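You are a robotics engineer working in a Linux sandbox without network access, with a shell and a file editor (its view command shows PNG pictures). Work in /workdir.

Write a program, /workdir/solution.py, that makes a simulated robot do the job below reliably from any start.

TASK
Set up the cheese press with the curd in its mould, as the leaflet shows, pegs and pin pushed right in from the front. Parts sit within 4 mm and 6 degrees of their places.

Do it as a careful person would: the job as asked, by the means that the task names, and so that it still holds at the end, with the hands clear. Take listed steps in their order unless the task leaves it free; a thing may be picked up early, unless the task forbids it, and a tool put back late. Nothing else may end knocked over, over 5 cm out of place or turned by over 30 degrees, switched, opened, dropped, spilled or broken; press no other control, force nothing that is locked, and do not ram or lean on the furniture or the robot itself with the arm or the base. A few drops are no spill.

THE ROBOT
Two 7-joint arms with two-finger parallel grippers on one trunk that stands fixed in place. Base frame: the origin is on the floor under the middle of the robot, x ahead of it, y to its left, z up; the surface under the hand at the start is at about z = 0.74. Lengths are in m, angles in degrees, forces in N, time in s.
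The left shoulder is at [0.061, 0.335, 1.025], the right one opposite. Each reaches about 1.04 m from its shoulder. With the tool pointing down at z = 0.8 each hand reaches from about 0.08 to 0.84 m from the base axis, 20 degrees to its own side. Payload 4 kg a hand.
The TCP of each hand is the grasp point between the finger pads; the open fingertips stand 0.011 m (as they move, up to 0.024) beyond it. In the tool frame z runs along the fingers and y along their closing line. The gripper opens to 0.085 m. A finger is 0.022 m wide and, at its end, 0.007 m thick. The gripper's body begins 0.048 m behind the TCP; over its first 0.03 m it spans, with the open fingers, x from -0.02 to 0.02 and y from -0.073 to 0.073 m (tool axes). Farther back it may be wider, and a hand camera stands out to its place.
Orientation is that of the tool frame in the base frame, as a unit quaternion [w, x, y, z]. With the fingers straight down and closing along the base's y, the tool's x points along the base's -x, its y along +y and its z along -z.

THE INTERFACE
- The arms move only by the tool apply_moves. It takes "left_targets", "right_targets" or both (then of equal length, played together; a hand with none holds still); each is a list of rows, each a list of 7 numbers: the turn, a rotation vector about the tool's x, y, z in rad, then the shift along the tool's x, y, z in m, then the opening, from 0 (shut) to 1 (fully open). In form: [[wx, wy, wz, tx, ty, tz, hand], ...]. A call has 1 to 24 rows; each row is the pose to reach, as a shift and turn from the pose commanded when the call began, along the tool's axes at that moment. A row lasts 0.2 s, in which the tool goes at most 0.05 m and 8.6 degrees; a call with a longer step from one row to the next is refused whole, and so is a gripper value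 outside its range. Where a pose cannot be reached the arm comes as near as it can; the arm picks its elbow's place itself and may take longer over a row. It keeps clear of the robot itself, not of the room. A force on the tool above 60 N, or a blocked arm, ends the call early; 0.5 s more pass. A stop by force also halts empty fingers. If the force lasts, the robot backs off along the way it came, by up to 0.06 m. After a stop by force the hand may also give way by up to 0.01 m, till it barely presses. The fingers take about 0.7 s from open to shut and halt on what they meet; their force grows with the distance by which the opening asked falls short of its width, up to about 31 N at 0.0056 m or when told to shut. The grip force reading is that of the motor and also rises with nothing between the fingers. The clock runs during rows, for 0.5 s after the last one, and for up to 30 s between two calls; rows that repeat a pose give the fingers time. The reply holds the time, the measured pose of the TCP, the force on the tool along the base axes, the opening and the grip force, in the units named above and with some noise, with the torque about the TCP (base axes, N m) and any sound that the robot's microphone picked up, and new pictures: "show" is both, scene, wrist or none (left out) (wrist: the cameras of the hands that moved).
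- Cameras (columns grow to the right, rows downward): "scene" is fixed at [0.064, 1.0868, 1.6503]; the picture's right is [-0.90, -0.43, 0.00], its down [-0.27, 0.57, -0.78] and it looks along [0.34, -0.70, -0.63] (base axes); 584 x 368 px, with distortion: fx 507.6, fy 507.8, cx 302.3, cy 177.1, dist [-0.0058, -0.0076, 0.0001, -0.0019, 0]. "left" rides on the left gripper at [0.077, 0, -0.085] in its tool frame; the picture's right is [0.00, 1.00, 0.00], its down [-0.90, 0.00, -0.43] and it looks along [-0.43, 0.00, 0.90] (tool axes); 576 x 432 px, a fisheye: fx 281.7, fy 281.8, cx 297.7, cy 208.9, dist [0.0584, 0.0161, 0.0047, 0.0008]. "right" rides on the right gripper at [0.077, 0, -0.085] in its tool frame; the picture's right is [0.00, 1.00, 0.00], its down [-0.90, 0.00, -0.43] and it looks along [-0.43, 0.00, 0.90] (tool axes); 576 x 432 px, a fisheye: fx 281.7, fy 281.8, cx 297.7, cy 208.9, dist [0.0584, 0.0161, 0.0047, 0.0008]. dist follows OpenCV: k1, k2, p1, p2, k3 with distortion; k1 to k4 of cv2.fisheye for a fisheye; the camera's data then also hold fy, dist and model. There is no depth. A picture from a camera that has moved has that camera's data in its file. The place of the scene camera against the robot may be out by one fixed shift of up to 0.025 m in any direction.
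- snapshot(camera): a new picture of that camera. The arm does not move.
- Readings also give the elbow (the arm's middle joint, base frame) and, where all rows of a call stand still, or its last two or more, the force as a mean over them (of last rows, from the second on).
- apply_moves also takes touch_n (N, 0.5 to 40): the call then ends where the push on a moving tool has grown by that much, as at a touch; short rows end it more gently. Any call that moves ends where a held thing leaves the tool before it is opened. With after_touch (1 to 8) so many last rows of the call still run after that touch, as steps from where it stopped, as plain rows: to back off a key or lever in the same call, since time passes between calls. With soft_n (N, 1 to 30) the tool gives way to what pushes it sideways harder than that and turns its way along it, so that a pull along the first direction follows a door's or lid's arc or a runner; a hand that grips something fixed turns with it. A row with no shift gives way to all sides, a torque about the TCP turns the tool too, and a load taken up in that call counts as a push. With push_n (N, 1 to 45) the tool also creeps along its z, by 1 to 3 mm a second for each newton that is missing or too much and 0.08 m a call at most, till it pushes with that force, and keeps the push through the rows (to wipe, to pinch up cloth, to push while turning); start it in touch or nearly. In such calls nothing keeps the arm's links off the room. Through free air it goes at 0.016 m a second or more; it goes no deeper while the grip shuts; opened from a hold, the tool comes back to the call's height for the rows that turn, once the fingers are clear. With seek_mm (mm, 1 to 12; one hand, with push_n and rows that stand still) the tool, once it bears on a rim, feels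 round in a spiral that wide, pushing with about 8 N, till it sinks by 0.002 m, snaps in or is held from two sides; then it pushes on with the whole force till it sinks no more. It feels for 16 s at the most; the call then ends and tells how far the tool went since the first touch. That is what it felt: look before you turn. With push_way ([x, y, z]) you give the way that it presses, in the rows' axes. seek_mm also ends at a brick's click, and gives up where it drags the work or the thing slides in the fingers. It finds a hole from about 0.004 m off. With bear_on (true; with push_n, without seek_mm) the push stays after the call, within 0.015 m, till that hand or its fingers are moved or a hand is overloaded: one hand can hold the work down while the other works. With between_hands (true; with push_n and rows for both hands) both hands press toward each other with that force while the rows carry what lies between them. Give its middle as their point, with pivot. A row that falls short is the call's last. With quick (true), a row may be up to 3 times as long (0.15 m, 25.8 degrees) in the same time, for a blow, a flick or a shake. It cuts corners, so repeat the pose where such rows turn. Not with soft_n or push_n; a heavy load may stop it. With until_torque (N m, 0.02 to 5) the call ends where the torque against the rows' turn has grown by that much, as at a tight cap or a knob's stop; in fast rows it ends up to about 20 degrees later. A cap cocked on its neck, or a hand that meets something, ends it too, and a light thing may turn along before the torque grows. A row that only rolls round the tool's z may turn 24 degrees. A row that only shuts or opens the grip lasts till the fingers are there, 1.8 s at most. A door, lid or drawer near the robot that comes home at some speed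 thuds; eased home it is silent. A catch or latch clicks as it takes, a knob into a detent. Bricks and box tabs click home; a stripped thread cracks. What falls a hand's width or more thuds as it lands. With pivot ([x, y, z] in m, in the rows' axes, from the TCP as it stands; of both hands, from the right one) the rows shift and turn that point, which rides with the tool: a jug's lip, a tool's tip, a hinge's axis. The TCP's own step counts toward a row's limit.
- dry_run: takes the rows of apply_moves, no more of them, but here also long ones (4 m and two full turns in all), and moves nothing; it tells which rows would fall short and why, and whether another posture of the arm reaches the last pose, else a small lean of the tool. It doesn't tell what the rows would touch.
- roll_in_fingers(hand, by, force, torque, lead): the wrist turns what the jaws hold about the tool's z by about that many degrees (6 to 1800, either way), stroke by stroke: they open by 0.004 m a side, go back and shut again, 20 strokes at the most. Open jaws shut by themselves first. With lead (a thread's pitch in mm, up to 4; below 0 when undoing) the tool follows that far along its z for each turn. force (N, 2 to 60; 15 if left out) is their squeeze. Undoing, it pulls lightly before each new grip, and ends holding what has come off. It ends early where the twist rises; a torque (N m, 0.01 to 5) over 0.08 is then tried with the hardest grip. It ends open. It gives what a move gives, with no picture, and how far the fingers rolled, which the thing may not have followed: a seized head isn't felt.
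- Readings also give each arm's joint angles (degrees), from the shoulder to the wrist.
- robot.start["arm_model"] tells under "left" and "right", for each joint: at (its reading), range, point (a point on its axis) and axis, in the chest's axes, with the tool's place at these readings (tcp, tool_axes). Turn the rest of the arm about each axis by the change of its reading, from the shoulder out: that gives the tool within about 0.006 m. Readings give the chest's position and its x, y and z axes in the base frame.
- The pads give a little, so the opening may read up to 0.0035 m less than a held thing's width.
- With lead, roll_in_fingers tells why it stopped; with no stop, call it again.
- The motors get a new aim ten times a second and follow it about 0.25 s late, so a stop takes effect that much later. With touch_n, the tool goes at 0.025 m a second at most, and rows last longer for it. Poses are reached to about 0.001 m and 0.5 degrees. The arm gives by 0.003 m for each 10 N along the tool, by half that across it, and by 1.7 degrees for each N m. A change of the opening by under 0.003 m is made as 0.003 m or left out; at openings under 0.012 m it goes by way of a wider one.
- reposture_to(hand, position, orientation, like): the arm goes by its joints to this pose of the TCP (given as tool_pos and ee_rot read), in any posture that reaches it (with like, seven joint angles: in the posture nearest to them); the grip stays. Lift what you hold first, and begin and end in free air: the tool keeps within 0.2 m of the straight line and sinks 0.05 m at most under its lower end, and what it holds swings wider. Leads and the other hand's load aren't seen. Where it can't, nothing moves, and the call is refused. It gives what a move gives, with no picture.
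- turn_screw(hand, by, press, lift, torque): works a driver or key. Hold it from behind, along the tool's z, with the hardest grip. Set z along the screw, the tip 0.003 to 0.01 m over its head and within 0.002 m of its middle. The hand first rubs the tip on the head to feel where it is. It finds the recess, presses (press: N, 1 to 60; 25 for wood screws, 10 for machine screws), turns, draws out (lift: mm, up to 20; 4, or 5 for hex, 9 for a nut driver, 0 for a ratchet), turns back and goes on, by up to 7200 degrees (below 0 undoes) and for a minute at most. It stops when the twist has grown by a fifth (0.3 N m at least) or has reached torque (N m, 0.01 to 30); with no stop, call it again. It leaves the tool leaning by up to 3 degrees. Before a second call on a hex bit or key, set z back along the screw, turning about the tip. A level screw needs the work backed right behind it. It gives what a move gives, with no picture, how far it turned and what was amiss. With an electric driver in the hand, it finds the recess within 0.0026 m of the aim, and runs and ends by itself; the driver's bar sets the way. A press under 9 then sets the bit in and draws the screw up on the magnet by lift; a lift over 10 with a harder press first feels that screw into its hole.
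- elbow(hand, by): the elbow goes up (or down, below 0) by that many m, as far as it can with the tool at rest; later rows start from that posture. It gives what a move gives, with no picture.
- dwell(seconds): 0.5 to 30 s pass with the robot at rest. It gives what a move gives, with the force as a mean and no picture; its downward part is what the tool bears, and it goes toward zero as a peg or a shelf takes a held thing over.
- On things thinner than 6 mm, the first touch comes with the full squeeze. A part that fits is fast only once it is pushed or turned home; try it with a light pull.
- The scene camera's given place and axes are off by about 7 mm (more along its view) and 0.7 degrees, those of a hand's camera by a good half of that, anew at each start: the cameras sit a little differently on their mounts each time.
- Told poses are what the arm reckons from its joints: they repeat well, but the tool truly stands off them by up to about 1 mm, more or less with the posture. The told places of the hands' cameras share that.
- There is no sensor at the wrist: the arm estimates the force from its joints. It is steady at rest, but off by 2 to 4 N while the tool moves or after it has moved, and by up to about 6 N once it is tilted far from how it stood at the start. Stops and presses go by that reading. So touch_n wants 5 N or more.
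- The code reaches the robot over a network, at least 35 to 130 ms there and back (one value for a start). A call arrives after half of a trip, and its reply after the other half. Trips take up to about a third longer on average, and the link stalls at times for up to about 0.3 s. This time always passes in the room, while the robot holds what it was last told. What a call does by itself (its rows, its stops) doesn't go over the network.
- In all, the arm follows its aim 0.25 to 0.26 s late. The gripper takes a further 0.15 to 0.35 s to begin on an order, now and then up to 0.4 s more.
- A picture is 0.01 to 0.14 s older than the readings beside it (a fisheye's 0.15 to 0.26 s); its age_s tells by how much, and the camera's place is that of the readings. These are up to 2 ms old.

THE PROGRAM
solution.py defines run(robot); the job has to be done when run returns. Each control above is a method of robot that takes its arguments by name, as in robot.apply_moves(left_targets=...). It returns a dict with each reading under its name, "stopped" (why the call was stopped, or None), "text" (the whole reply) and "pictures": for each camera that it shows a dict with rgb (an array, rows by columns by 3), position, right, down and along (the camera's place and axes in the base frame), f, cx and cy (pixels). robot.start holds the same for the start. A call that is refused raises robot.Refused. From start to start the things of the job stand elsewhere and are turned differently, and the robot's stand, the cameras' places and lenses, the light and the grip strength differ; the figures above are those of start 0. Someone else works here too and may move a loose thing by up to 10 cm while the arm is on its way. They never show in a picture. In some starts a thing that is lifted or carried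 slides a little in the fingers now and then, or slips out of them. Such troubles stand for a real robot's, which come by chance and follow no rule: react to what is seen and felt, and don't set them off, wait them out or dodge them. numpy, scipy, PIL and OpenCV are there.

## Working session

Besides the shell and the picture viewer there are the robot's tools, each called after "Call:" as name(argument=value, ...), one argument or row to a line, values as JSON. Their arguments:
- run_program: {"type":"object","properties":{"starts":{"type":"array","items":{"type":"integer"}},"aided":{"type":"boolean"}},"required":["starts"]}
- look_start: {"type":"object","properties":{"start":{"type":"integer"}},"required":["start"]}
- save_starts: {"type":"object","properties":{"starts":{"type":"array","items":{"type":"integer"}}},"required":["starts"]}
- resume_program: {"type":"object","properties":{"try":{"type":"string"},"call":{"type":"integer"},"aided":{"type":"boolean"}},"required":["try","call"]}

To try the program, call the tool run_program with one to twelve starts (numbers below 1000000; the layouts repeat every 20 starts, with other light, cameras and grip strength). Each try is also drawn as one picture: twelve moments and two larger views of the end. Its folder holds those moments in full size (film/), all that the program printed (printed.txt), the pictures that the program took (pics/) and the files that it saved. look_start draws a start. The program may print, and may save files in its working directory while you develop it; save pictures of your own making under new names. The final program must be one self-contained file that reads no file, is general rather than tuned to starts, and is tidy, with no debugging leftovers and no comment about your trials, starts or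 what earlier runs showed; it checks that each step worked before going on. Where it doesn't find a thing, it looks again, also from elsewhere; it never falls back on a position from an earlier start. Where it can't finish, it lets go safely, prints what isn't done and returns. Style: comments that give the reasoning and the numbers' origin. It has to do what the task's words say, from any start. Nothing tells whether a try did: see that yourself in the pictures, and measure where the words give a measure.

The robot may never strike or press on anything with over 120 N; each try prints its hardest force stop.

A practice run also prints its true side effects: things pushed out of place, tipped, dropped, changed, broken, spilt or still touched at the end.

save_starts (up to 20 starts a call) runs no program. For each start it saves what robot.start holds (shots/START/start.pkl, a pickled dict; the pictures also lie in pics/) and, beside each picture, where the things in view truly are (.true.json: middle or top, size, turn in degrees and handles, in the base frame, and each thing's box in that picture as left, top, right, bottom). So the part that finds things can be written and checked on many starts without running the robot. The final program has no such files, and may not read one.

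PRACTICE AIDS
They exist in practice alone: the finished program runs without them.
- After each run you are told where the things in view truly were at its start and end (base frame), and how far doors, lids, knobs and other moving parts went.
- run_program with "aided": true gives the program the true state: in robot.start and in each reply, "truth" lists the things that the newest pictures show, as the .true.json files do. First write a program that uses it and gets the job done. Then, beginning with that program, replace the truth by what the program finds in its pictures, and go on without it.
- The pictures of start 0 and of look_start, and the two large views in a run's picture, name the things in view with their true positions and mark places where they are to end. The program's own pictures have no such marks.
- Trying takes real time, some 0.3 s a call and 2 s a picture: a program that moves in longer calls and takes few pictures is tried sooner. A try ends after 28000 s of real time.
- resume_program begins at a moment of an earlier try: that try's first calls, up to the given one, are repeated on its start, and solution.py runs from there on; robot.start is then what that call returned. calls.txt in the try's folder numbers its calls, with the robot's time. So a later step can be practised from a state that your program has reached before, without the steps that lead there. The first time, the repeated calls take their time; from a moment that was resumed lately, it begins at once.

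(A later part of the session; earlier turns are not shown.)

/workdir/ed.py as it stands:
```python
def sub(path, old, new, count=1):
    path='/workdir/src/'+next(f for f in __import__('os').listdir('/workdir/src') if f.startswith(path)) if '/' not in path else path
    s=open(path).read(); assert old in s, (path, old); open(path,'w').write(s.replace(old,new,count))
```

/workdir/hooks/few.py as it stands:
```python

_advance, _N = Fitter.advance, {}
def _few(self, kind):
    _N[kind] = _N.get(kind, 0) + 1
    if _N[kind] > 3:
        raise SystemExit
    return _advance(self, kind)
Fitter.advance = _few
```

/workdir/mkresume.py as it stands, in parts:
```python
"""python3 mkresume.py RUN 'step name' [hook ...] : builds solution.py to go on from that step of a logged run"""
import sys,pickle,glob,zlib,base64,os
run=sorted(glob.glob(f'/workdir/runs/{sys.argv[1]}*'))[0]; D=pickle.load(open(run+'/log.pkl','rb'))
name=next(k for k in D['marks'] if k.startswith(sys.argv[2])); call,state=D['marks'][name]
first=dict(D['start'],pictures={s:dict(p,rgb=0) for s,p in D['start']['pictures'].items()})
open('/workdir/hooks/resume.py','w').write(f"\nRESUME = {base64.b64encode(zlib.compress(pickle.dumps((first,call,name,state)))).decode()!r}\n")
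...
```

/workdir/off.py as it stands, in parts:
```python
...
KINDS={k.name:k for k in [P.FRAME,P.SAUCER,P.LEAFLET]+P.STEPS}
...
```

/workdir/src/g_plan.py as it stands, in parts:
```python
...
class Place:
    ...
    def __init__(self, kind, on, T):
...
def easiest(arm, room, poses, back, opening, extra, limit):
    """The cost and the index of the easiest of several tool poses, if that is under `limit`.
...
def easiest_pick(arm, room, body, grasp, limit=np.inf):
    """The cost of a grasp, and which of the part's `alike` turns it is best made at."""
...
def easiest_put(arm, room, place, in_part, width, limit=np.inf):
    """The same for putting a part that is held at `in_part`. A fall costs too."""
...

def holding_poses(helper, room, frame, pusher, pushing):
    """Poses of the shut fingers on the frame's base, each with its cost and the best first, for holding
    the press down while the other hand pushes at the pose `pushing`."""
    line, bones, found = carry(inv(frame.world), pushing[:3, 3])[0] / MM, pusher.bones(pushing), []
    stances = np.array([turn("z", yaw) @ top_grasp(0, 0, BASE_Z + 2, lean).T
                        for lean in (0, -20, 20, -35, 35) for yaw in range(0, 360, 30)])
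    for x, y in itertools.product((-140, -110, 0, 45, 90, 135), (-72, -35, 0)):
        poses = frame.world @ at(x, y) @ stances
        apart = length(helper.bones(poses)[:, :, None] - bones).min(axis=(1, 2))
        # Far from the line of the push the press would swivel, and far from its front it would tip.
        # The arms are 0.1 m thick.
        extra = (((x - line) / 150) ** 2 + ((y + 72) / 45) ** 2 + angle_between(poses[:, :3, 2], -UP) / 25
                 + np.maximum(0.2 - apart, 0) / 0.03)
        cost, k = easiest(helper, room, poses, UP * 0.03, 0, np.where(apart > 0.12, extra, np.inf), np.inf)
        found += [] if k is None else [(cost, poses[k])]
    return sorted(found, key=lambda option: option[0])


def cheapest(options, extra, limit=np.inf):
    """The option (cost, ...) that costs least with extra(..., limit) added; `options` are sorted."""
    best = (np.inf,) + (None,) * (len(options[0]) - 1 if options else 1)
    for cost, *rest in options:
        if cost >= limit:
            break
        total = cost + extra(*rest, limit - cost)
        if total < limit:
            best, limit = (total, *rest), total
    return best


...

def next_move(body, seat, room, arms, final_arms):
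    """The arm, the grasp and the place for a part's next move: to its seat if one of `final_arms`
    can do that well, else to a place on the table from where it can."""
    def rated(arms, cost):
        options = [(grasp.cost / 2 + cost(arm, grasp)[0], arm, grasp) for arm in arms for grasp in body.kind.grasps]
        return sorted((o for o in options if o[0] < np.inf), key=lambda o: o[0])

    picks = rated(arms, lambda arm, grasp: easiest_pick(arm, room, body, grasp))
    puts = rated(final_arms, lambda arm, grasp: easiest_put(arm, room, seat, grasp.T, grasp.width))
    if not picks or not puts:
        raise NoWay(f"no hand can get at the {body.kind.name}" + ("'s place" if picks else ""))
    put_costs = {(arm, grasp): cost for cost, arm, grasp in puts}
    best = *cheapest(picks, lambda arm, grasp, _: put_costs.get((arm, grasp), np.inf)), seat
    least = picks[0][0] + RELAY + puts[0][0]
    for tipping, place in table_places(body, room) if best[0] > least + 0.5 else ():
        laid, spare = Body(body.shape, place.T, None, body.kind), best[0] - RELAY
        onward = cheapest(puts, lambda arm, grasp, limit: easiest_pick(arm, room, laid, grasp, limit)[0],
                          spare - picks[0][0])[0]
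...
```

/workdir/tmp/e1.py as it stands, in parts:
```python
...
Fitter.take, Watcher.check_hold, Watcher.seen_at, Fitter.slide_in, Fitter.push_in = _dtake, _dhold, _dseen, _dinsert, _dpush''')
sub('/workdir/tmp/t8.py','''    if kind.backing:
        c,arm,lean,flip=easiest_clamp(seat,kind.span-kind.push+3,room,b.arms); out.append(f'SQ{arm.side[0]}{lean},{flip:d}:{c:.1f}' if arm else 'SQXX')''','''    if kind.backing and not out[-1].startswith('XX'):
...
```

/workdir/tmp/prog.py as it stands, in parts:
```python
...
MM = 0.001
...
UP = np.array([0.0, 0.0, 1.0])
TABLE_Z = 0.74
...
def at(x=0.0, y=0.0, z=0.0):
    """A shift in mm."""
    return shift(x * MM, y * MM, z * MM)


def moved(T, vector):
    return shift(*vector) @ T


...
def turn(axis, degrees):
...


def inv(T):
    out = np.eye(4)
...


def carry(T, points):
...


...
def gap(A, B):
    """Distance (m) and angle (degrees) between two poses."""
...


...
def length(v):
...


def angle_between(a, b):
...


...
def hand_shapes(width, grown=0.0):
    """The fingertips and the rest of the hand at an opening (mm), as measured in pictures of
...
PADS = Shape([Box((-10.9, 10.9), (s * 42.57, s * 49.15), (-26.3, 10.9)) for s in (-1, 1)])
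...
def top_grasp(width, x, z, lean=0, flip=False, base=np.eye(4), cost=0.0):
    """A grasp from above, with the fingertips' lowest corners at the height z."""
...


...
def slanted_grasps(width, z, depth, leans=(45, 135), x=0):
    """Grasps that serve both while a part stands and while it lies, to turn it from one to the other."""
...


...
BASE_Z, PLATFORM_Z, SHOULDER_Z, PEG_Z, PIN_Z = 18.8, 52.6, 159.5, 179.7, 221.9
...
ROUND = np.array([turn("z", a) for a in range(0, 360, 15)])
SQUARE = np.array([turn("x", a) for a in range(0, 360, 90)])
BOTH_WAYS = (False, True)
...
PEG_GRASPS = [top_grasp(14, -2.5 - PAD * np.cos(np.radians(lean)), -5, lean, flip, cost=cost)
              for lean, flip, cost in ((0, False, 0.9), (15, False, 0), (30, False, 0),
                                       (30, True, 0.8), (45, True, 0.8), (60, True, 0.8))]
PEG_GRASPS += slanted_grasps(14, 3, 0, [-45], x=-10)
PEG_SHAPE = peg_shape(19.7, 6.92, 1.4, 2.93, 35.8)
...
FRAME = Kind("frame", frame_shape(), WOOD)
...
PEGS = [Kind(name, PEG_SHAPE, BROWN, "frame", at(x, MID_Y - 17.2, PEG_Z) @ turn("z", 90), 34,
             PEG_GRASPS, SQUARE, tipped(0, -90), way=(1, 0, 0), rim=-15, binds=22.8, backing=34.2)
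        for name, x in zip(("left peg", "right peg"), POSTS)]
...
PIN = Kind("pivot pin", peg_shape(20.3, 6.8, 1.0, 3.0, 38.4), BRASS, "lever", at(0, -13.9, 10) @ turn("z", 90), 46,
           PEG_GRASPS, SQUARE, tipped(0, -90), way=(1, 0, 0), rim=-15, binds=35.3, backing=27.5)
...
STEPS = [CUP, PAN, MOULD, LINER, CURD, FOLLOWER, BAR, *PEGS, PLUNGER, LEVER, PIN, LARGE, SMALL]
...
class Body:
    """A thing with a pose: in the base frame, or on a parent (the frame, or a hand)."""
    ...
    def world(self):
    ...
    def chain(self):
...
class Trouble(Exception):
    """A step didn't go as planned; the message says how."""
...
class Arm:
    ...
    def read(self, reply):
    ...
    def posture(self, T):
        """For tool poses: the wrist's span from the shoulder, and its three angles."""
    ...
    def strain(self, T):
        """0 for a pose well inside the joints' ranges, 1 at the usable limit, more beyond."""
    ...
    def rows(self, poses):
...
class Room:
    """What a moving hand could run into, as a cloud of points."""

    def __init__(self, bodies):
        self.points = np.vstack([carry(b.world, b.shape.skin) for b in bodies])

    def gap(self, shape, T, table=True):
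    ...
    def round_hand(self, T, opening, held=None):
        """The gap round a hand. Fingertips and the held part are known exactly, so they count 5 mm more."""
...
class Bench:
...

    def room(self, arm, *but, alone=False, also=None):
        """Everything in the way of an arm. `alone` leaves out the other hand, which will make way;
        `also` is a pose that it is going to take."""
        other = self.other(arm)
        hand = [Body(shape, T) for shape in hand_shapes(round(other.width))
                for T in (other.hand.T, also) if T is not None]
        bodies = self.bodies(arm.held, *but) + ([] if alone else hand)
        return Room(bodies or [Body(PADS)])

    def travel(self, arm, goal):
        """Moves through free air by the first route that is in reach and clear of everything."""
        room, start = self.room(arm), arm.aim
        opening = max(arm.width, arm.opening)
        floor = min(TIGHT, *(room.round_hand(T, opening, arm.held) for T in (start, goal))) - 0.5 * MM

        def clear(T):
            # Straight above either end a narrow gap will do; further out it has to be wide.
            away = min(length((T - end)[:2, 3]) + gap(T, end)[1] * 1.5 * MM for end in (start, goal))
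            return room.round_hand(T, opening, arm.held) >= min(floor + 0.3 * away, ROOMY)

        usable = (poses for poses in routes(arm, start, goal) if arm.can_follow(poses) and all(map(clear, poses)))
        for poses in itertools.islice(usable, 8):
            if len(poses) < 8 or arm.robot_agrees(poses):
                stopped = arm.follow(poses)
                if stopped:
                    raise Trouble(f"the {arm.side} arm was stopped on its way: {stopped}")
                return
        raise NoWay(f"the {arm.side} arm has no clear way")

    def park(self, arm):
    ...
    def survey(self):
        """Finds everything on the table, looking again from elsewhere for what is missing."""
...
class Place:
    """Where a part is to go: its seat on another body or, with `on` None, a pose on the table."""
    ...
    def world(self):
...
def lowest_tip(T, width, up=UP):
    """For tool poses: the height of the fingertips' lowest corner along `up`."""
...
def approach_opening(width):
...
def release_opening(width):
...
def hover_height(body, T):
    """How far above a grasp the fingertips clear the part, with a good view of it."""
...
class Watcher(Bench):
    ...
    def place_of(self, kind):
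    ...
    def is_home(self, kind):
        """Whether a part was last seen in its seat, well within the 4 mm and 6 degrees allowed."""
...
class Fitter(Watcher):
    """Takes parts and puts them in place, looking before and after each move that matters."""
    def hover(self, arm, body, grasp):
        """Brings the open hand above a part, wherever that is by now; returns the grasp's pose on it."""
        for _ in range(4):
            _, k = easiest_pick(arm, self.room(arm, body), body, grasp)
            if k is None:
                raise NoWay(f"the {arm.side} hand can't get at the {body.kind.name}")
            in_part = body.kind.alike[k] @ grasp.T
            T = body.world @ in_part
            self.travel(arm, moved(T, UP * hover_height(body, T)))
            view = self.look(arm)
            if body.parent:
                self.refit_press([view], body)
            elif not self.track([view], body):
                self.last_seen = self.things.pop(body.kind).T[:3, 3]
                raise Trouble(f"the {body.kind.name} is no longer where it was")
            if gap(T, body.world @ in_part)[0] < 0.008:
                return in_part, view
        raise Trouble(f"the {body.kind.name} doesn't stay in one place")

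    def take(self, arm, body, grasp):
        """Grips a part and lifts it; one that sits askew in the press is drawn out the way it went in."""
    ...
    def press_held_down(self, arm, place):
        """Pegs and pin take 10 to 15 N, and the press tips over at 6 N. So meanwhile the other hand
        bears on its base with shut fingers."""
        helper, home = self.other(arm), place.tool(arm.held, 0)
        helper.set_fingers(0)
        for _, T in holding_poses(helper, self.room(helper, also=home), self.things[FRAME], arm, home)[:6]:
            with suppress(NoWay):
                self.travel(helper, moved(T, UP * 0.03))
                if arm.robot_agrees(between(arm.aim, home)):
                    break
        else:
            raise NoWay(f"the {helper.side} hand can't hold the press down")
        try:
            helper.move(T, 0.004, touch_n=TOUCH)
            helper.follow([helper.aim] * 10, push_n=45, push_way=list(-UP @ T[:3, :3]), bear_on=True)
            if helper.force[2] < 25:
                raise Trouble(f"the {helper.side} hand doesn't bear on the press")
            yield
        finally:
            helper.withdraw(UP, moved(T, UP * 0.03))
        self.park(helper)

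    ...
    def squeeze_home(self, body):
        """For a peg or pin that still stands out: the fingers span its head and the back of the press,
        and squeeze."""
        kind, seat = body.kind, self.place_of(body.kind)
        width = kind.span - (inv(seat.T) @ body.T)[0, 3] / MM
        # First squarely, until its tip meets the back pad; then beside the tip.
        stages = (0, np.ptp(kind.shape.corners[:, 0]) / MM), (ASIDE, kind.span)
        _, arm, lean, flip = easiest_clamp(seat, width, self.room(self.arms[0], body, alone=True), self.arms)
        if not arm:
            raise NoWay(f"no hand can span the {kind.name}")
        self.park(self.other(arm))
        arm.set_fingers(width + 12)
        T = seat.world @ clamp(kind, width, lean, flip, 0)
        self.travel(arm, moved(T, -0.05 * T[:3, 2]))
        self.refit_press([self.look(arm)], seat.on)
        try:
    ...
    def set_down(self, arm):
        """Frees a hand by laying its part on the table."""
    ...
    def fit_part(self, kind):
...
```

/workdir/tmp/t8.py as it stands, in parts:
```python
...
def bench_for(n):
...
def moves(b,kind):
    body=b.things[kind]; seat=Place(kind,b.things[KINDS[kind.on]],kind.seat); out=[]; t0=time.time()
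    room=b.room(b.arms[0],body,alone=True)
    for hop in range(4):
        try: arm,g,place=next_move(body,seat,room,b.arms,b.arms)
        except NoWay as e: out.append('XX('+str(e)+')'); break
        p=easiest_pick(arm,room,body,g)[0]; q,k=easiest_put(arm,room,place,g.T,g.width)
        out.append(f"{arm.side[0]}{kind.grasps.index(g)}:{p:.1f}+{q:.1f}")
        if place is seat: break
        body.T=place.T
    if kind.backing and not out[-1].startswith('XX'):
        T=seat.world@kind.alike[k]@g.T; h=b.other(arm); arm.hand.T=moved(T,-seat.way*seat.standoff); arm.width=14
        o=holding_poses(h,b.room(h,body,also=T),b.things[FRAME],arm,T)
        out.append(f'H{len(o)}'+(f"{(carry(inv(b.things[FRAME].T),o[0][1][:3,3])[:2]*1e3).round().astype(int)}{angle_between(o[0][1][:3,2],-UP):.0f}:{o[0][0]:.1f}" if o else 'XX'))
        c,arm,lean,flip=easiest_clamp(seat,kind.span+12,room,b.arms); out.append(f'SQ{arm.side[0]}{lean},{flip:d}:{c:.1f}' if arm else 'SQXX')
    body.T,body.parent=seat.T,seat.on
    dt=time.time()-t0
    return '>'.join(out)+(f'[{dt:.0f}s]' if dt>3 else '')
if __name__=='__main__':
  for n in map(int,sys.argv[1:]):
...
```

```bash
cd /workdir && export OMP_NUM_THREADS=1 OPENBLAS_NUM_THREADS=1 PYTHONPATH=$PYTHONPATH:/workdir; cat > tmp/e2.py <<'EOF'
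from ed import sub
sub('g','''    stances = np.array(''','''    room.points = room.points[room.points[:, 2] > TABLE_Z + (BASE_Z + 2) * MM]    # the base is meant to be touched
    stances = np.array(''')
EOF
python3 tmp/e2.py; python3 -c "import off"; (ONLY=1 python3 tmp/t8.py 0 1 2 3 4 5 6 7 8 9 > tmp/o1.txt 2>&1 &  sleep 2; ONLY=1 python3 tmp/t8.py 10 11 12 13 14 15 16 17 18 19 > tmp/o2.txt 2>&1; wait); cat tmp/o1.txt tmp/o2.txt
```

```text
 0 peg l2:0.6+0.6>H10[  8 -72]20:2.0>SQl-35,0:4.8 peg r7:2.3+0.8>l2:0.1+0.6>H8[143 -72]20:1.8>SQr20,0:3.9[3s] pin l2:0.3+2.3>H9[ 90 -72]0:2.3>SQl-20,0:3.9
 1 peg l2:0.7+0.7>H10[  8 -72]20:1.8>SQl-35,0:4.8 peg l1:0.3+1.4>H9[143 -72]20:1.6>SQl-20,0:3.9 pin l4:2.6+2.0>H9[ 90 -72]0:2.3>SQl-20,0:3.9
 2 peg l2:0.4+0.6>H10[  8 -72]20:1.8>SQl-35,1:4.8 peg r1:0.4+1.4>H7[-148  -72]20:2.1>SQr20,1:3.9 pin XX(no hand can get at the pivot pin)
 3 peg l2:0.3+1.6>H10[  8 -72]20:1.8>SQl-35,1:4.8 peg l2:3.5+0.6>H9[143 -72]20:1.6>SQl-20,0:3.9 pin l3:1.4+2.1>H9[  4 -79]20:2.2>SQl-20,1:3.9
 4 peg l2:0.7+0.6>H10[  8 -72]20:1.9>SQl-35,0:4.8 peg l2:0.3+0.6>H6[143 -72]20:1.6>SQr20,0:3.9 pin l5:0.8+1.6>H8[ 90 -72]0:2.3>SQl-20,0:3.9
 5 peg l1:0.7+1.8>H10[  8 -72]20:1.9>SQl-35,1:4.8 peg l2:2.9+0.6>H9[143 -72]20:1.7>SQr20,1:3.9 pin r1:2.4+2.9>H3[ 45 -86]35:5.6>SQl-20,1:3.9
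 6 peg l2:0.3+1.8>H10[  8 -72]20:1.9>SQl35,1:4.8 peg l2:0.5+0.6>H9[142 -68]20:1.8>SQl20,1:3.9 pin l2:2.2+2.4>H9[ 90 -72]0:2.3>SQl-20,1:3.9
 7 peg l1:0.3+1.4>H10[ 90 -72]0:2.2>SQl-35,0:4.8 peg l2:0.3+0.6>H8[104 -72]35:1.8>SQl-20,0:3.9 pin r6:1.1+0.1>l1:0.0+2.4>H9[ 90 -72]0:2.3>SQl-20,0:3.9[6s]
 8 peg l1:1.3+1.4>H10[ 90 -72]0:2.2>SQr35,1:4.8 peg l2:0.3+0.6>H6[142 -68]20:1.8>SQr20,1:3.9 pin l2:1.8+2.3>H9[ 90 -72]0:2.3>SQl-20,1:3.9
 9 peg l2:0.3+0.4>H7[  7 -84]35:4.4>SQr-35,0:4.6 peg l1:0.3+1.3>H4[135 -86]35:2.2>SQl-20,0:3.6 pin l2:2.4+2.6>H8[  7 -84]35:4.4>SQl-20,0:3.6
10 peg l2:0.4+3.3>H10[ 94 -65]20:3.1>SQl35,1:5.7 peg l2:0.3+0.4>H6[142 -68]20:2.0>SQl20,1:3.6 pin XX(no hand can get at the pivot pin's place)
11 peg l2:0.3+2.3>H10[  8 -72]20:1.8>SQl-35,1:4.8 peg r2:0.4+0.6>H3[-148  -72]20:2.1>SQr20,1:3.9 pin l2:0.4+2.8>H10[  4 -79]20:2.3>SQl-20,1:3.9
12 peg XX(no hand can get at the left peg) peg l2:0.3+0.6>H6[104 -72]35:1.8>SQr20,1:3.9 pin l4:2.8+2.7>H9[ 90 -72]0:2.3>SQl-20,1:3.9[5s]
13 peg r0:0.9+4.3>H10[ 45 -72]0:1.7>SQl35,1:4.6 peg r0:1.2+2.1>H9[135 -80]20:1.8>SQl20,1:3.6 pin r0:0.6+4.6>H10[ 45 -72]0:1.9>SQr20,1:3.6
14 peg l2:0.3+0.6>H10[  8 -72]20:1.8>SQl-35,1:4.8 peg l2:1.3+0.6>H8[143 -72]20:1.6>SQr20,1:3.9 pin l4:0.6+2.0>H9[ 90 -72]0:2.3>SQl-20,1:3.9
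15 peg l2:1.4+0.6>H10[ 90 -72]0:2.2>SQl-35,0:4.8 peg l2:0.3+0.6>H6[104 -72]35:1.8>SQr20,0:3.9 pin l2:0.5+2.3>H9[ 90 -72]0:2.3>SQl-20,0:3.9
16 peg l1:1.1+1.3>H10[  0 -86]35:2.6>SQl-35,0:4.6 peg l0:1.4+3.2>H3[-114  -79]20:1.9>SQl-20,0:3.7 pin r0:3.0+2.3>H0XX>SQl-20,0:3.6
17 peg l2:0.6+0.6>H10[  8 -72]20:2.0>SQl-35,0:4.8 peg l2:2.6+0.6>H7[143 -72]20:1.6>SQr20,0:3.9 pin r7:0.6+0.8>l1:0.1+2.4>H9[ 90 -72]0:2.3>SQl-20,0:3.9[7s]
18 peg l2:3.2+0.6>H10[ 90 -72]0:2.3>SQl-35,0:4.8 peg l2:0.3+0.6>H6[142 -68]20:1.8>SQl-20,0:3.9 pin l2:0.6+2.3>H9[ 90 -72]0:2.4>SQl-20,0:3.9
19 peg l2:0.3+1.5>H10[  8 -72]20:1.8>SQl-35,0:4.8 peg l2:0.3+0.6>H9[143 -72]20:1.7>SQr20,0:3.9 pin l2:1.9+2.3>H9[ 90 -72]0:2.3>SQl-20,0:3.9
```

```bash
cd /workdir && export OMP_NUM_THREADS=1 OPENBLAS_NUM_THREADS=1 PYTHONPATH=$PYTHONPATH:/workdir:/workdir/tmp; cat > tmp/t9.py <<'EOF'
from t8 import *
def upto(n,kind):
    b=bench_for(n)
    for k in STEPS[:STEPS.index(kind)]:
        x=b.things[k]; x.T,x.parent=k.seat,b.things[KINDS[k.on]]
    return b
def why(b,kind,put):
    body=b.things[kind]; room=b.room(b.arms[0],body,alone=True); seat=Place(kind,b.things[KINDS[kind.on]],kind.seat)
    print(kind.name,'put' if put else 'pick',body.world[:3,3])
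    for arm in b.arms:
        for i,g in enumerate(kind.grasps):
            P=(seat.world if put else body.world)@kind.alike@g.T; T=P[P[:,2,2].argmin()]
            back=-seat.way*seat.standoff if put else UP*hover_height(body,T)
            w=release_opening(g.width) if put else approach_opening(g.width)
            tips,rest=hand_shapes(round(w))
            print(arm.side[0],i,'strain %.2f %.2f'%(arm.strain(T),arm.strain(moved(T,back))),np.array(arm.posture(T)).round(2),'low %.1f'%((lowest_tip(T,g.width)-TABLE_Z)*1e3),'gaps',[round(room.round_hand(moved(T,o),w)*1e3) for o in (0*back,back/2,back,back+UP*.05,back+UP*.12)],'tips %.0f'%(room.gap(tips,T,False)*1e3))
if __name__=='__main__':
    why(upto(2,PIN),PIN,0); why(upto(12,PEGS[0]),PEGS[0],0); why(upto(10,PIN),PIN,1)
EOF
python3 tmp/t9.py
```

```text
pivot pin pick [ 0.5216 -0.4882  0.7469]
l 0 strain 3.41 3.45 [  0.93   0.    93.14 142.11] low 1.9 gaps [20, 20, 20, 20, 20] tips 20
l 1 strain 2.64 2.68 [  0.87   9.96  81.57 138.12] low 1.9 gaps [20, 20, 20, 20, 20] tips 20
l 2 strain 1.95 1.98 [  0.81  22.13  70.12 131.12] low 1.9 gaps [20, 20, 20, 20, 20] tips 20
l 3 strain 1.95 1.98 [  0.81  22.13  70.12 -48.88] low 1.9 gaps [20, 20, 20, 20, 20] tips 20
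l 4 strain 1.43 1.42 [  0.76  37.9   59.86 -60.18] low 1.9 gaps [20, 20, 20, 20, 20] tips 20
l 5 strain 1.13 1.07 [  0.74  58.45  52.9  -76.83] low 1.9 gaps [15, 20, 20, 20, 20] tips 20
l 6 strain 5.71 5.71 [  1.13  26.2  125.82 141.39] low 2.1 gaps [20, 20, 20, 20, 20] tips 20
l 7 strain 5.71 5.71 [  1.13  26.2  125.82 -38.61] low 2.1 gaps [0, 20, 20, 20, 20] tips 20
r 0 strain 1.20 1.20 [   0.48    0.     36.28 -174.75] low 1.9 gaps [20, 20, 20, 20, 20] tips 20
r 1 strain 1.03 0.98 [   0.39   10.14    9.43 -163.81] low 1.9 gaps [20, 20, 20, 20, 20] tips 20
r 2 strain 1.98 1.82 [  0.31 169.4   22.29  -2.87] low 1.9 gaps [20, 20, 20, 20, 20] tips 20
r 3 strain 1.98 1.82 [  0.31 169.4   22.29 177.13] low 1.9 gaps [20, 20, 20, 20, 20] tips 20
r 4 strain 2.04 2.01 [   0.25  171.66   59.86 -176.95] low 1.9 gaps [20, 20, 20, 20, 20] tips 20
r 5 strain 1.97 1.97 [   0.22  168.73   99.48 -171.61] low 1.9 gaps [15, 20, 20, 20, 20] tips 20
r 6 strain 1.25 1.39 [   0.72    2.77  116.79 -176.28] low 2.1 gaps [20, 20, 20, 20, 20] tips 20
r 7 strain 1.21 1.39 [  0.72   2.77 116.79   3.72] low 2.1 gaps [0, 20, 20, 20, 20] tips 20
left peg pick [ 0.511  -0.2478  0.7468]
l 0 strain 1.09 1.15 [  0.73   0.    90.52 109.67] low 1.8 gaps [2, 2, 5, 20, 20] tips 16
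l 1 strain 0.81 0.85 [ 0.71 15.3  72.85 98.94] low 1.8 gaps [0, 0, 1, 20, 20] tips 15
l 2 strain 0.63 0.66 [ 0.69 32.3  68.34 84.6 ] low 1.8 gaps [0, 0, 0, 20, 20] tips 14
l 3 strain 0.63 0.66 [  0.69  32.3   68.34 -95.4 ] low 1.8 gaps [0, 0, 0, 20, 20] tips 14
l 4 strain 0.59 0.58 [   0.69   48.45   70.84 -108.71] low 1.8 gaps [0, 0, 0, 20, 20] tips 14
l 5 strain 0.68 0.62 [   0.7    62.15   77.99 -117.63] low 1.8 gaps [0, 0, 0, 20, 20] tips 13
l 6 strain 2.38 2.37 [  0.84  38.56 111.98 118.3 ] low 2.0 gaps [20, 20, 20, 20, 20] tips 20
l 7 strain 2.38 2.37 [  0.84  38.56 111.98 -61.7 ] low 2.0 gaps [0, 20, 20, 20, 20] tips 20
r 0 strain 1.16 1.16 [  0.45   0.    32.78 173.53] low 1.8 gaps [2, 2, 5, 20, 20] tips 16
r 1 strain 1.19 0.83 [  0.37  19.63   6.16 152.75] low 1.8 gaps [0, 0, 1, 20, 20] tips 15
r 2 strain 1.97 1.81 [  0.29 168.61  26.69   1.33] low 1.8 gaps [0, 0, 0, 20, 20] tips 14
r 3 strain 1.97 1.81 [   0.29  168.61   26.69 -178.67] low 1.8 gaps [0, 0, 0, 20, 20] tips 14
r 4 strain 1.99 1.97 [  0.22 169.75  66.47 174.61] low 1.8 gaps [0, 0, 0, 20, 20] tips 14
r 5 strain 1.98 2.31 [  0.2  164.34 107.67 166.3 ] low 1.8 gaps [0, 0, 0, 20, 20] tips 13
r 6 strain 1.24 1.24 [  0.69   3.13 107.85 176.05] low 2.0 gaps [20, 20, 20, 20, 20] tips 20
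r 7 strain 0.71 0.91 [  0.69   3.13 107.85  -3.95] low 2.0 gaps [0, 20, 20, 20, 20] tips 20
pivot pin put [ 0.4841 -0.2792  0.7464]
l 0 strain 1.11 1.05 [  0.74   0.28 109.47 -97.96] low 218.8 gaps [8, 20, 20, 20, 20] tips 3
l 1 strain 1.01 1.02 [  0.73  15.13  98.36 -93.13] low 218.8 gaps [8, 20, 20, 20, 20] tips 3
l 2 strain 0.94 1.03 [  0.72  30.19  95.78 -86.62] low 218.8 gaps [8, 20, 20, 20, 20] tips 3
l 3 strain 0.94 1.03 [ 0.72 30.19 95.78 93.38] low 218.8 gaps [8, 20, 20, 20, 20] tips 3
l 4 strain 0.90 1.05 [ 0.72 44.62 96.47 99.59] low 218.8 gaps [8, 20, 20, 20, 20] tips 3
l 5 strain 0.90 1.10 [  0.72  58.3   99.32 104.43] low 218.8 gaps [10, 20, 20, 20, 20] tips 5
l 6 strain 1.63 1.36 [   0.78   46.05  116.43 -100.51] low 219.1 gaps [5, 9, 20, 20, 20] tips 0
l 7 strain 1.63 1.36 [  0.78  46.05 116.43  79.49] low 219.1 gaps [5, 9, 20, 20, 20] tips 0
r 0 strain 2.59 3.04 [  0.86   1.38 106.72 -46.51] low 218.8 gaps [8, 20, 20, 20, 20] tips 3
r 1 strain 3.24 3.73 [  0.92  12.66 115.86 -46.43] low 218.8 gaps [8, 20, 20, 20, 20] tips 3
r 2 strain 3.84 4.36 [  0.97  24.05 124.38 -48.45] low 218.8 gaps [8, 20, 20, 20, 20] tips 3
r 3 strain 3.84 4.36 [  0.97  24.05 124.38 131.55] low 218.8 gaps [8, 20, 20, 20, 20] tips 3
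r 4 strain 4.34 4.88 [  1.01  36.32 132.05 127.19] low 218.8 gaps [8, 20, 20, 20, 20] tips 3
r 5 strain 4.71 5.27 [  1.05  50.33 138.51 120.1 ] low 218.8 gaps [10, 20, 20, 20, 20] tips 5
r 6 strain 0.72 1.05 [  0.7   42.23  64.6  -73.72] low 219.1 gaps [5, 9, 20, 20, 20] tips 0
r 7 strain 0.72 1.05 [  0.7   42.23  64.6  106.28] low 219.1 gaps [5, 9, 20, 20, 20] tips 0
```

```bash
cd /workdir && export OMP_NUM_THREADS=1 OPENBLAS_NUM_THREADS=1 PYTHONPATH=$PYTHONPATH:/workdir:/workdir/tmp; cat > tmp/e3.py <<'EOF'
from ed import sub
sub('f','''    def room(self, arm, *but, alone=False, also=None):
        """Everything in the way of an arm. `alone` leaves out the other hand, which will make way;
        `also` is a pose that it is going to take."""
        other = self.other(arm)
        hand = [Body(shape, T) for shape in hand_shapes(round(other.width))
                for T in (other.hand.T, also) if T is not None]
        bodies = self.bodies(arm.held, *but) + ([] if alone else hand)
        return Room(bodies or [Body(PADS)])
''','''    def room(self, *but):
        return Room([carry(b.world, b.shape.skin) for b in self.bodies(*but)])

    def room_for(self, arm, *but):
        """Everything in the way of an arm, the other hand included."""
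        other = self.other(arm)
        return self.room(arm.held, *but).with_hand(other.hand.T, other.width)
''')
sub('e','''    def __init__(self, bodies):
        self.points = np.vstack([carry(b.world, b.shape.skin) for b in bodies])
''','''    def __init__(self, clouds):
        self.points = np.vstack([np.zeros((0, 3)), *clouds])

    def with_hand(self, T, opening):
        return Room([self.points, *(carry(T, shape.skin) for shape in hand_shapes(round(opening)))])
''')
import re
for f in 'f_bench','h_skill':
    p=f'/workdir/src/{f}.py'; s=open(p).read()
    s=s.replace('self.room(self.arms[0], body, alone=True)','self.room(body)').replace('self.room(arm)','self.room_for(arm)').replace('self.room(arm, body)','self.room_for(arm, body)')
    open(p,'w').write(s)
s=open('/workdir/src/g_plan.py').read()
a=s.index('def holding_poses'); b=s.index('def cheapest(')
s=s[:a]+'''def holding_poses(helper, room, seat, pusher, pushing):
    """Poses of the shut fingers on the frame's base, with their costs and the best first, for holding
    the press down while the other hand pushes a part to its seat and ends at the pose `pushing`."""
    frame, bones, found = seat.on.chain()[-1].world, pusher.bones(pushing), []
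    room = Room([room.points[room.points[:, 2] > TABLE_Z + (BASE_Z + 2) * MM]])    # the base is meant to be touched
    room = room.with_hand(pushing, 25).with_hand(moved(pushing, -seat.way * seat.standoff), 25)
    line = carry(inv(frame), seat.world[:3, 3])[0] / MM
    stances = np.array([turn("z", yaw) @ top_grasp(0, 0, BASE_Z + 2, lean).T
                        for lean in (0, -20, 20, -35, 35) for yaw in range(0, 360, 30)])
    for y, x in itertools.product((-72, -35, 0), (90, 135, 45, 0, -110, -140)):
        poses = frame @ at(x, y) @ stances
        apart = length(helper.bones(poses)[:, :, None] - bones).min(axis=(1, 2))
        # Far from the line of the push the press would swivel, and far from its front it would tip.
        # The arms are 0.1 m thick.
        extra = (((x - line) / 150) ** 2 + ((y + 72) / 45) ** 2 + angle_between(poses[:, :3, 2], -UP) / 25
                 + np.where(apart > 0.12, np.maximum(0.2 - apart, 0) / 0.03, np.inf))
        cost, k = easiest(helper, room, poses, UP * 0.03, 0, extra, found[0][0] + 3 if found else np.inf)
        if k is not None:
            found = sorted([*found, (cost, poses[k])], key=lambda option: option[0])
    return found


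'''+s[b:]
open('/workdir/src/g_plan.py','w').write(s)
sub('g','''def next_move(body, seat, room, arms, final_arms):
    """The arm, the grasp and the place for a part's next move: to its seat if one of `final_arms`
    can do that well, else to a place on the table from where it can."""
    def rated(arms, cost):
        options = [(grasp.cost / 2 + cost(arm, grasp)[0], arm, grasp) for arm in arms for grasp in body.kind.grasps]
        return sorted((o for o in options if o[0] < np.inf), key=lambda o: o[0])

    picks = rated(arms, lambda arm, grasp: easiest_pick(arm, room, body, grasp))
    puts = rated(final_arms, lambda arm, grasp: easiest_put(arm, room, seat, grasp.T, grasp.width))
''','''def next_move(body, seat, room, arms):
    """The arm, the grasp and the place for a part's next move: to its seat if that can be done well,
    else to a place on the table from where it can."""
    def rated(cost):
        options = [(grasp.cost / 2 + cost(arm, grasp), arm, grasp) for arm in arms for grasp in body.kind.grasps]
        return sorted((o for o in options if o[0] < np.inf), key=lambda o: o[0])

    def seating(arm, grasp):
        cost, k = easiest_put(arm, room, seat, grasp.T, grasp.width)
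        if body.kind.binds and k is not None:
            holds = holding_poses(arms[arm is arms[0]], room, seat, arm, seat.world @ body.kind.alike[k] @ grasp.T)
            return cost + holds[0][0] if holds else np.inf
        return cost

    picks, puts = rated(lambda arm, grasp: easiest_pick(arm, room, body, grasp)[0]), rated(seating)
''')
sub('h','''next_move(body, self.place_of(kind), self.room(body),
                                      self.arms, self.arms)''','next_move(body, self.place_of(kind), self.room(body), self.arms)')
sub('h','holding_poses(helper, self.room(helper, also=home), self.things[FRAME], arm, home)[:6]','holding_poses(helper, self.room(arm.held), place, arm, home)')
sub('b','''SQUARE = np.array([turn("x", a) for a in range(0, 360, 90)])''','''# A peg may be rolled by half of the 6 degrees allowed, which adds 15 mm to the arm's reach.
SQUARE = np.array([turn("x", a + roll) for a in range(0, 360, 90) for roll in (0, -3, 3)])''')
sub('b','''                                       (30, True, 0.8), (45, True, 0.8), (60, True, 0.8))]
PEG_GRASPS += slanted_grasps(14, 3, 0, [-45], x=-10)''','''                                       (30, True, 0.8), (45, True, 0.8), (60, True, 0.8), (0, True, 2), (15, True, 1.5))]
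PEG_GRASPS += slanted_grasps(14, 3, 0, [-45, -25], x=-10)''')
sub('/workdir/tmp/t8.py','b.room(b.arms[0],body,alone=True)','b.room(body)')
sub('/workdir/tmp/t9.py','b.room(b.arms[0],body,alone=True)','b.room(body)')
sub('/workdir/tmp/t8.py','b.arms,b.arms)','b.arms)')
sub('/workdir/tmp/t8.py','holding_poses(h,b.room(h,body,also=T),b.things[FRAME],arm,T)','holding_poses(h,room,seat,arm,T)')
sub('/workdir/tmp/t8.py','''{p:.1f}+{q:.1f}")''','''{p:.1f}+{q:.1f}"+('R' if kind.backing and k%3 else ''))''')
sub('/workdir/tmp/t8.py',"; arm.hand.T=moved(T,-seat.way*seat.standoff); arm.width=14","")
EOF
python3 tmp/e3.py; grep -n "self.room(" src/*; python3 -c "import off"; (ONLY=1 python3 tmp/t8.py 0 1 2 3 4 5 6 7 8 9 > tmp/o1.txt 2>&1 &  sleep 2; ONLY=1 python3 tmp/t8.py 10 11 12 13 14 15 16 17 18 19 > tmp/o2.txt 2>&1; wait); cat tmp/o1.txt tmp/o2.txt | sed 's/>SQ[^ ]*:[0-9.]*//g'
```

```text
src/f_bench.py:103:        return self.room(arm.held, *but).with_hand(other.hand.T, other.width)
src/f_bench.py:107:        room, start = self.room(arm), arm.aim
src/f_bench.py:136:        room, strains = self.room(arm), arm.strain(poses)
src/h_skill.py:126:            _, k = easiest_pick(arm, self.room(arm, body), body, grasp)
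src/h_skill.py:197:            _, k = easiest_put(arm, self.room(arm), place, inv(body.T), arm.grasp.width)
src/h_skill.py:261:        for _, T in holding_poses(helper, self.room(helper, also=home), self.things[FRAME], arm, home)[:6]:
src/h_skill.py:308:        _, arm, lean, flip = easiest_clamp(seat, width, self.room(self.arms[0], body, alone=True), self.arms)
src/h_skill.py:334:        body, room = arm.held, self.room(arm)
src/h_skill.py:353:        arm, grasp, place = next_move(body, self.place_of(kind), self.room(self.arms[0], body, alone=True),
Traceback (most recent call last):
  File "/workdir/tmp/t8.py", line 34, in <module>
    line+=f" {kind.name.split()[-1][:4] if kind not in(LARGE,SMALL) else kind.name[:3]} "+moves(b,kind)
                                                                                          ~~~~~^^^^^^^^
  File "/workdir/tmp/t8.py", line 12, in moves
    room=b.room(b.arms[0],body,alone=True)
TypeError: Bench.room() got an unexpected keyword argument 'alone'
Traceback (most recent call last):
  File "/workdir/tmp/t8.py", line 34, in <module>
    line+=f" {kind.name.split()[-1][:4] if kind not in(LARGE,SMALL) else kind.name[:3]} "+moves(b,kind)
                                                                                          ~~~~~^^^^^^^^
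  File "/workdir/tmp/t8.py", line 12, in moves
    room=b.room(b.arms[0],body,alone=True)
TypeError: Bench.room() got an unexpected keyword argument 'alone'Traceback (most recent call last):
  File "/workdir/tmp/e3.py", line 18, in <module>
    sub('e','''    def __init__(self, bodies):
    ~~~^^^^^^^^^^^^^^^^^^^^^^^^^^^^^^^^^^^^^^^
            self.points = np.vstack([carry(b.world, b.shape.skin) for b in bodies])
            ^^^^^^^^^^^^^^^^^^^^^^^^^^^^^^^^^^^^^^^^^^^^^^^^^^^^^^^^^^^^^^^^^^^^^^^
    ...<4 lines>...
            return Room([self.points, *(carry(T, shape.skin) for shape in hand_shapes(round(opening)))])
            ^^^^^^^^^^^^^^^^^^^^^^^^^^^^^^^^^^^^^^^^^^^^^^^^^^^^^^^^^^^^^^^^^^^^^^^^^^^^^^^^^^^^^^^^^^^^
    ''')
    ^^^^
  File "/workdir/ed.py", line 3, in sub
    s=open(path).read(); assert old in s, (path, old); open(path,'w').write(s.replace(old,new,count))
                                ^^^^^^^^
AssertionError: ('/workdir/src/e_arm.py', '    def __init__(self, bodies):\n        self.points = np.vstack([carry(b.world, b.shape.skin) for b in bodies])\n')
```

```bash
cd /workdir && export OMP_NUM_THREADS=1 OPENBLAS_NUM_THREADS=1 PYTHONPATH=$PYTHONPATH:/workdir:/workdir/tmp; python3 - <<'EOF'
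s=open('tmp/e3.py').read()
a=s.index("sub('f'"); b=s.index("sub('e'")
s=s[:a]+s[b:].replace("sub('e'","sub('f'",1)
exec(s)
EOF
grep -n "self.room(" src/*; python3 -c "import off"; (ONLY=1 python3 tmp/t8.py 0 1 2 3 4 5 6 7 8 9 > tmp/o1.txt 2>&1 &  sleep 2; ONLY=1 python3 tmp/t8.py 10 11 12 13 14 15 16 17 18 19 > tmp/o2.txt 2>&1; wait); cat tmp/o1.txt tmp/o2.txt | sed 's/>SQ[^ ]*:[0-9.]*//g'
```

```text
src/f_bench.py:106:        return self.room(arm.held, *but).with_hand(other.hand.T, other.width)
src/h_skill.py:261:        for _, T in holding_poses(helper, self.room(arm.held), place, arm, home):
src/h_skill.py:308:        _, arm, lean, flip = easiest_clamp(seat, width, self.room(body), self.arms)
src/h_skill.py:353:        arm, grasp, place = next_move(body, self.place_of(kind), self.room(body), self.arms)
 0 peg l2:0.6+0.6>H7[  8 -72]20:2.0[13s] peg r11:2.4+2.7>H9[-140  -72]0:1.5[20s] pin l2:0.3+2.3R>H7[ 90 -72]0:2.3[19s]
 1 peg l2:0.7+0.7>H7[  8 -72]20:1.8[11s] peg l1:0.3+1.4>H9[143 -72]20:1.6[15s] pin l4:2.2+2.0>H7[ 90 -72]0:2.3[20s]
 2 peg l2:0.4+0.6>H7[  8 -72]20:1.8[15s] peg r1:0.4+1.4>H6[-148  -72]20:2.1[17s] pin r6:0.0+2.9>H5[  0 -86]35:2.8[22s]
 3 peg l2:0.3+1.6>H7[  8 -72]20:1.8[6s] peg l2:2.8+0.6>H7[143 -72]20:1.6[12s] pin l3:1.1+2.1>H7[  4 -79]20:2.3[11s]
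 4 peg l2:0.7+0.6>H7[  8 -72]20:1.9[15s] peg l2:0.3+0.6>H6[143 -72]20:1.6[15s] pin r6:0.1+2.0R>H6[  0 -86]35:2.6[21s]
 5 peg l1:0.7+1.8>H7[  8 -72]20:1.9[11s] peg l1:2.1+1.4>H9[143 -72]20:1.7[18s] pin r11:0.1+0.2>l6:0.0+2.0R>H6[ 45 -72]0:1.9[34s]
 6 peg l2:0.3+1.6R>H7[  8 -72]20:1.9[8s] peg l2:0.5+0.6>H8[142 -68]20:1.8[18s] pin l2:1.9+2.4>H7[ 90 -72]0:2.3[12s]
 7 peg l1:0.3+1.4>H7[ 90 -72]0:2.2[12s] peg l2:0.3+0.6>H6[104 -72]35:1.8[20s] pin r11:0.1+0.3>l1:0.1+2.3R>H7[ 45 -72]0:2.3[32s]
 8 peg l1:1.3+1.4>H7[ 90 -72]0:2.2[11s] peg l2:0.3+0.6>H6[142 -68]20:1.8[17s] pin r6:0.0+2.2>H6[  0 -86]35:3.1[15s]
 9 peg l1:0.8+1.2>H6[  7 -84]35:2.3[11s] peg l1:0.3+1.3>H4[135 -86]35:2.2[16s] pin l1:3.0+2.2R>H6[  7 -84]35:2.3[17s]
10 peg l2:0.4+2.8R>H8[ 94 -65]20:3.1[5s] peg l2:0.3+0.4>H6[142 -68]20:2.0[5s] pin l2:1.0+4.7R>H4[ 97 -68]20:4.9[13s]
11 peg l7:0.0+1.1>H7[  8 -72]20:1.8[6s] peg l1:0.3+1.4>H9[142 -68]20:1.8[14s] pin l2:0.4+2.7R>H7[ 90 -72]0:2.3[13s]
12 peg r11:0.1+0.2>l2:0.2+0.6>H7[ 90 -72]0:2.2[28s] peg l2:0.3+0.6>H6[104 -72]35:1.8[20s] pin r6:0.7+2.3>H6[  0 -86]35:3.2[18s]
13 peg r0:0.8+4.3>H7[ 45 -72]0:1.7[9s] peg r11:0.1+2.1>H9[ 90 -80]20:1.2[13s] pin r0:0.6+4.1R>H7[ 45 -72]0:2.1[12s]
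14 peg l2:0.3+0.6>H7[  8 -72]20:1.8[12s] peg l2:1.1+0.6>H6[143 -72]20:1.6[17s] pin l2:1.5+2.3R>H7[ 90 -72]0:2.3[20s]
15 peg l2:1.4+0.6>H7[ 90 -72]0:2.2[14s] peg l2:0.3+0.6>H6[104 -72]35:1.8[21s] pin l2:0.5+2.3R>H7[ 90 -72]0:2.3[19s]
16 peg l1:1.0+1.3>H5[  0 -86]35:2.6[16s] peg l0:1.2+3.1R>H3[-114  -79]20:1.9[15s] pin r11:0.1+0.1>l0:0.4+2.2R>H6[ 41 -79]20:2.5[40s]
17 peg l2:0.6+0.6>H7[  8 -72]20:2.0[15s] peg l2:2.1+0.6>H6[143 -72]20:1.6[21s] pin r11:0.1+0.2>l0:0.1+2.5R>H6[ 45 -72]0:1.9[38s]
18 peg l2:2.6+0.6>H7[ 90 -72]0:2.3[13s] peg l2:0.3+0.6>H6[142 -68]20:1.8[19s] pin l2:0.6+2.3R>H7[ 90 -72]0:2.4[19s]
19 peg l2:0.3+1.5R>H7[  8 -72]20:1.8[6s] peg l2:0.3+0.6>H8[143 -72]20:1.7[13s] pin l2:1.5+2.3>H7[ 90 -72]0:2.3[12s]
```

```bash
cd /workdir && export OMP_NUM_THREADS=1 OPENBLAS_NUM_THREADS=1 PYTHONPATH=$PYTHONPATH:/workdir:/workdir/tmp; cat > tmp/e4.py <<'EOF'
from ed import sub
sub('b','''                                       (30, True, 0.8), (45, True, 0.8), (60, True, 0.8), (0, True, 2), (15, True, 1.5))]
''','''                                       (30, True, 0.8), (45, True, 0.8), (60, True, 0.8), (0, True, 5), (15, True, 3))]
''')
sub('g','def holding_poses(helper, room, seat, pusher, pushing):','def holding_poses(helper, room, seat, pusher, pushing, spare=0):')
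sub('g','''    the press down while the other hand pushes a part to its seat and ends at the pose `pushing`."""''','''    the press down while the other hand pushes a part to its seat and ends at the pose `pushing`.
    Poses that cost `spare` more than the best are of no interest."""''')
sub('g','found[0][0] + 3 if found','found[0][0] + spare if found')
sub('g','''            holds = holding_poses(arms[arm is arms[0]], room, seat, arm, seat.world @ body.kind.alike[k] @ grasp.T)
            return cost + holds[0][0] if holds else np.inf
''','''            T = seat.world @ body.kind.alike[k] @ grasp.T
            # A hand that leans toward the post would meet it before the peg is home.
            holds = T[:3, 2] @ seat.way > -0.01 and holding_poses(arms[arm is arms[0]], room, seat, arm, T)
            return cost + holds[0][0] if holds else np.inf
''')
sub('h','place, arm, home):','place, arm, home, spare=4):')
sub('/workdir/tmp/t8.py','holding_poses(h,room,seat,arm,T)','holding_poses(h,room,seat,arm,T,4)')
EOF
python3 tmp/e4.py; python3 -c "import off"; (ONLY=1 python3 tmp/t8.py 0 1 2 3 4 5 6 7 8 9 > tmp/o1.txt 2>&1 &  sleep 2; ONLY=1 python3 tmp/t8.py 10 11 12 13 14 15 16 17 18 19 > tmp/o2.txt 2>&1; wait); cat tmp/o1.txt tmp/o2.txt | sed 's/>SQ[^ ]*:[0-9.]*//g'; grep -c SQXX tmp/o1.txt tmp/o2.txt
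```

```text
 0 peg l2:0.6+0.6>H9[  8 -72]20:2.0[4s] peg r11:2.4+0.1>l2:0.3+0.6>H6[143 -72]20:1.8[6s] pin l2:0.3+2.3R>H7[ 90 -72]0:2.3[6s]
 1 peg l2:0.7+0.7>H9[  8 -72]20:1.8[4s] peg l1:0.3+1.4>H9[143 -72]20:1.6 pin l4:2.2+2.0>H7[ 90 -72]0:2.3[6s]
 2 peg l2:0.4+0.6>H9[  8 -72]20:1.8[4s] peg r1:0.4+1.4>H6[-148  -72]20:2.1[4s] pin r1:3.3+2.3R>H7[ 12 -79]35:3.5[5s]
 3 peg l2:0.3+1.6>H9[  8 -72]20:1.8 peg l2:2.8+0.6>H9[143 -72]20:1.6 pin l3:1.1+2.1>H7[  4 -79]20:2.3[3s]
 4 peg l2:0.7+0.6>H9[  8 -72]20:1.9[5s] peg l2:0.3+0.6>H6[143 -72]20:1.6 pin l5:0.8+1.6>H7[ 90 -72]0:2.3[6s]
 5 peg l1:0.7+1.8>H9[  8 -72]20:1.9[4s] peg l1:2.1+1.4>H9[143 -72]20:1.7[3s] pin r11:0.1+0.1>l3:0.2+2.0R>H7[ 90 -72]0:2.3[9s]
 6 peg l2:0.3+1.6R>H9[  8 -72]20:1.9 peg l2:0.5+0.6>H8[142 -68]20:1.8[3s] pin l2:1.9+2.4>H7[ 90 -72]0:2.3[4s]
 7 peg l1:0.3+1.4>H10[ 90 -72]0:2.2[4s] peg l2:0.3+0.6>H6[104 -72]35:1.8 pin r11:0.1+0.3>l1:0.1+2.3R>H7[ 45 -72]0:2.3[10s]
 8 peg l1:1.3+1.4>H10[ 90 -72]0:2.2[3s] peg l2:0.3+0.6>H6[142 -68]20:1.8 pin l2:1.6+2.3R>H7[ 90 -72]0:2.3[6s]
 9 peg l1:0.8+1.2>H7[  7 -84]35:2.3 peg l1:0.3+1.3>H4[135 -86]35:2.2[5s] pin l1:3.0+2.2R>H7[  7 -84]35:2.3[8s]
10 peg l2:0.4+2.8R>H10[ 94 -65]20:3.1 peg l2:0.3+0.4>H6[142 -68]20:2.0 pin l2:1.0+4.7R>H4[ 97 -68]20:4.9[7s]
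11 peg l2:0.3+2.1R>H9[  8 -72]20:1.8 peg l1:0.3+1.4>H9[142 -68]20:1.8 pin l2:0.4+2.7R>H7[ 90 -72]0:2.3[4s]
12 peg r11:0.1+0.2>l2:0.2+0.6>H10[ 90 -72]0:2.2[7s] peg l2:0.3+0.6>H6[104 -72]35:1.8 pin l2:3.2+2.3R>H7[ 90 -72]0:2.3[6s]
13 peg r0:0.8+4.3>H8[ 45 -72]0:1.7 peg r0:1.1+2.1>H9[135 -80]20:1.8 pin r0:0.6+4.1R>H7[ 45 -72]0:2.1
14 peg l2:0.3+0.6>H9[  8 -72]20:1.8[4s] peg l2:1.1+0.6>H7[143 -72]20:1.6 pin l2:1.5+2.3R>H7[ 90 -72]0:2.3[6s]
15 peg l2:1.4+0.6>H10[ 90 -72]0:2.2[4s] peg l2:0.3+0.6>H6[104 -72]35:1.8 pin l2:0.5+2.3R>H7[ 90 -72]0:2.3[6s]
16 peg l1:1.0+1.3>H6[  0 -86]35:2.6[5s] peg l0:1.2+3.1R>H3[-114  -79]20:1.9[5s] pin r11:0.1+0.1>l0:0.4+2.2R>H7[ 41 -79]20:2.5[27s]
17 peg l2:0.6+0.6>H9[  8 -72]20:2.0[4s] peg l2:2.1+0.6>H6[143 -72]20:1.6[4s] pin r11:0.1+0.2>l0:0.1+2.5R>H7[ 45 -72]0:1.9[11s]
18 peg l2:2.6+0.6>H10[ 90 -72]0:2.3[4s] peg l2:0.3+0.6>H6[142 -68]20:1.8[3s] pin l2:0.6+2.3R>H7[ 90 -72]0:2.4[6s]
19 peg l2:0.3+1.5R>H9[  8 -72]20:1.8 peg l2:0.3+0.6>H8[143 -72]20:1.7 pin l2:1.5+2.3>H7[ 90 -72]0:2.3[4s]
tmp/o1.txt:0
tmp/o2.txt:0
```

```bash
cd /workdir && export OMP_NUM_THREADS=1 OPENBLAS_NUM_THREADS=1 PYTHONPATH=$PYTHONPATH:/workdir:/workdir/tmp; cat > src/i_run.py <<'EOF'

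    def stand_clear(self):
        """Lays down what a hand still holds, and takes both hands away."""
        for arm in self.arms * 3:
            with suppress(Trouble):
                if arm.held:
                    self.set_down(arm)
                self.park(arm)


def run(robot):
    fitter = Fitter(robot)
    try:
        fitter.survey()
        for kind in STEPS:
            fitter.fit_part(kind)
    except Trouble as trouble:
        print(f"Stopping: {trouble}.")
    fitter.stand_clear()
    undone = [kind.name for kind in STEPS if not fitter.is_home(kind)]
    print(f"Not fitted: {', '.join(undone)}." if undone else "The press is set up.")
EOF
python3 - <<'EOF'
from ed import sub
sub('e','''            self.read(self.robot.apply_moves(**{self.side + "_targets": self.rows(chunk)}, **options))
''','''            try:
                self.read(self.robot.apply_moves(**{self.side + "_targets": self.rows(chunk)}, **options))
            except self.robot.Refused as refusal:
                raise Trouble(f"the robot refused a move ({refusal})") from None
''')
sub('h','push_way=list(-UP @ T[:3, :3])','push_way=(-UP @ T[:3, :3]).tolist()')
EOF
python3 mkresume.py 034 'left peg' hooks/few.py
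```

```text
solution.py 1997 lines
034_start1 call 198
```

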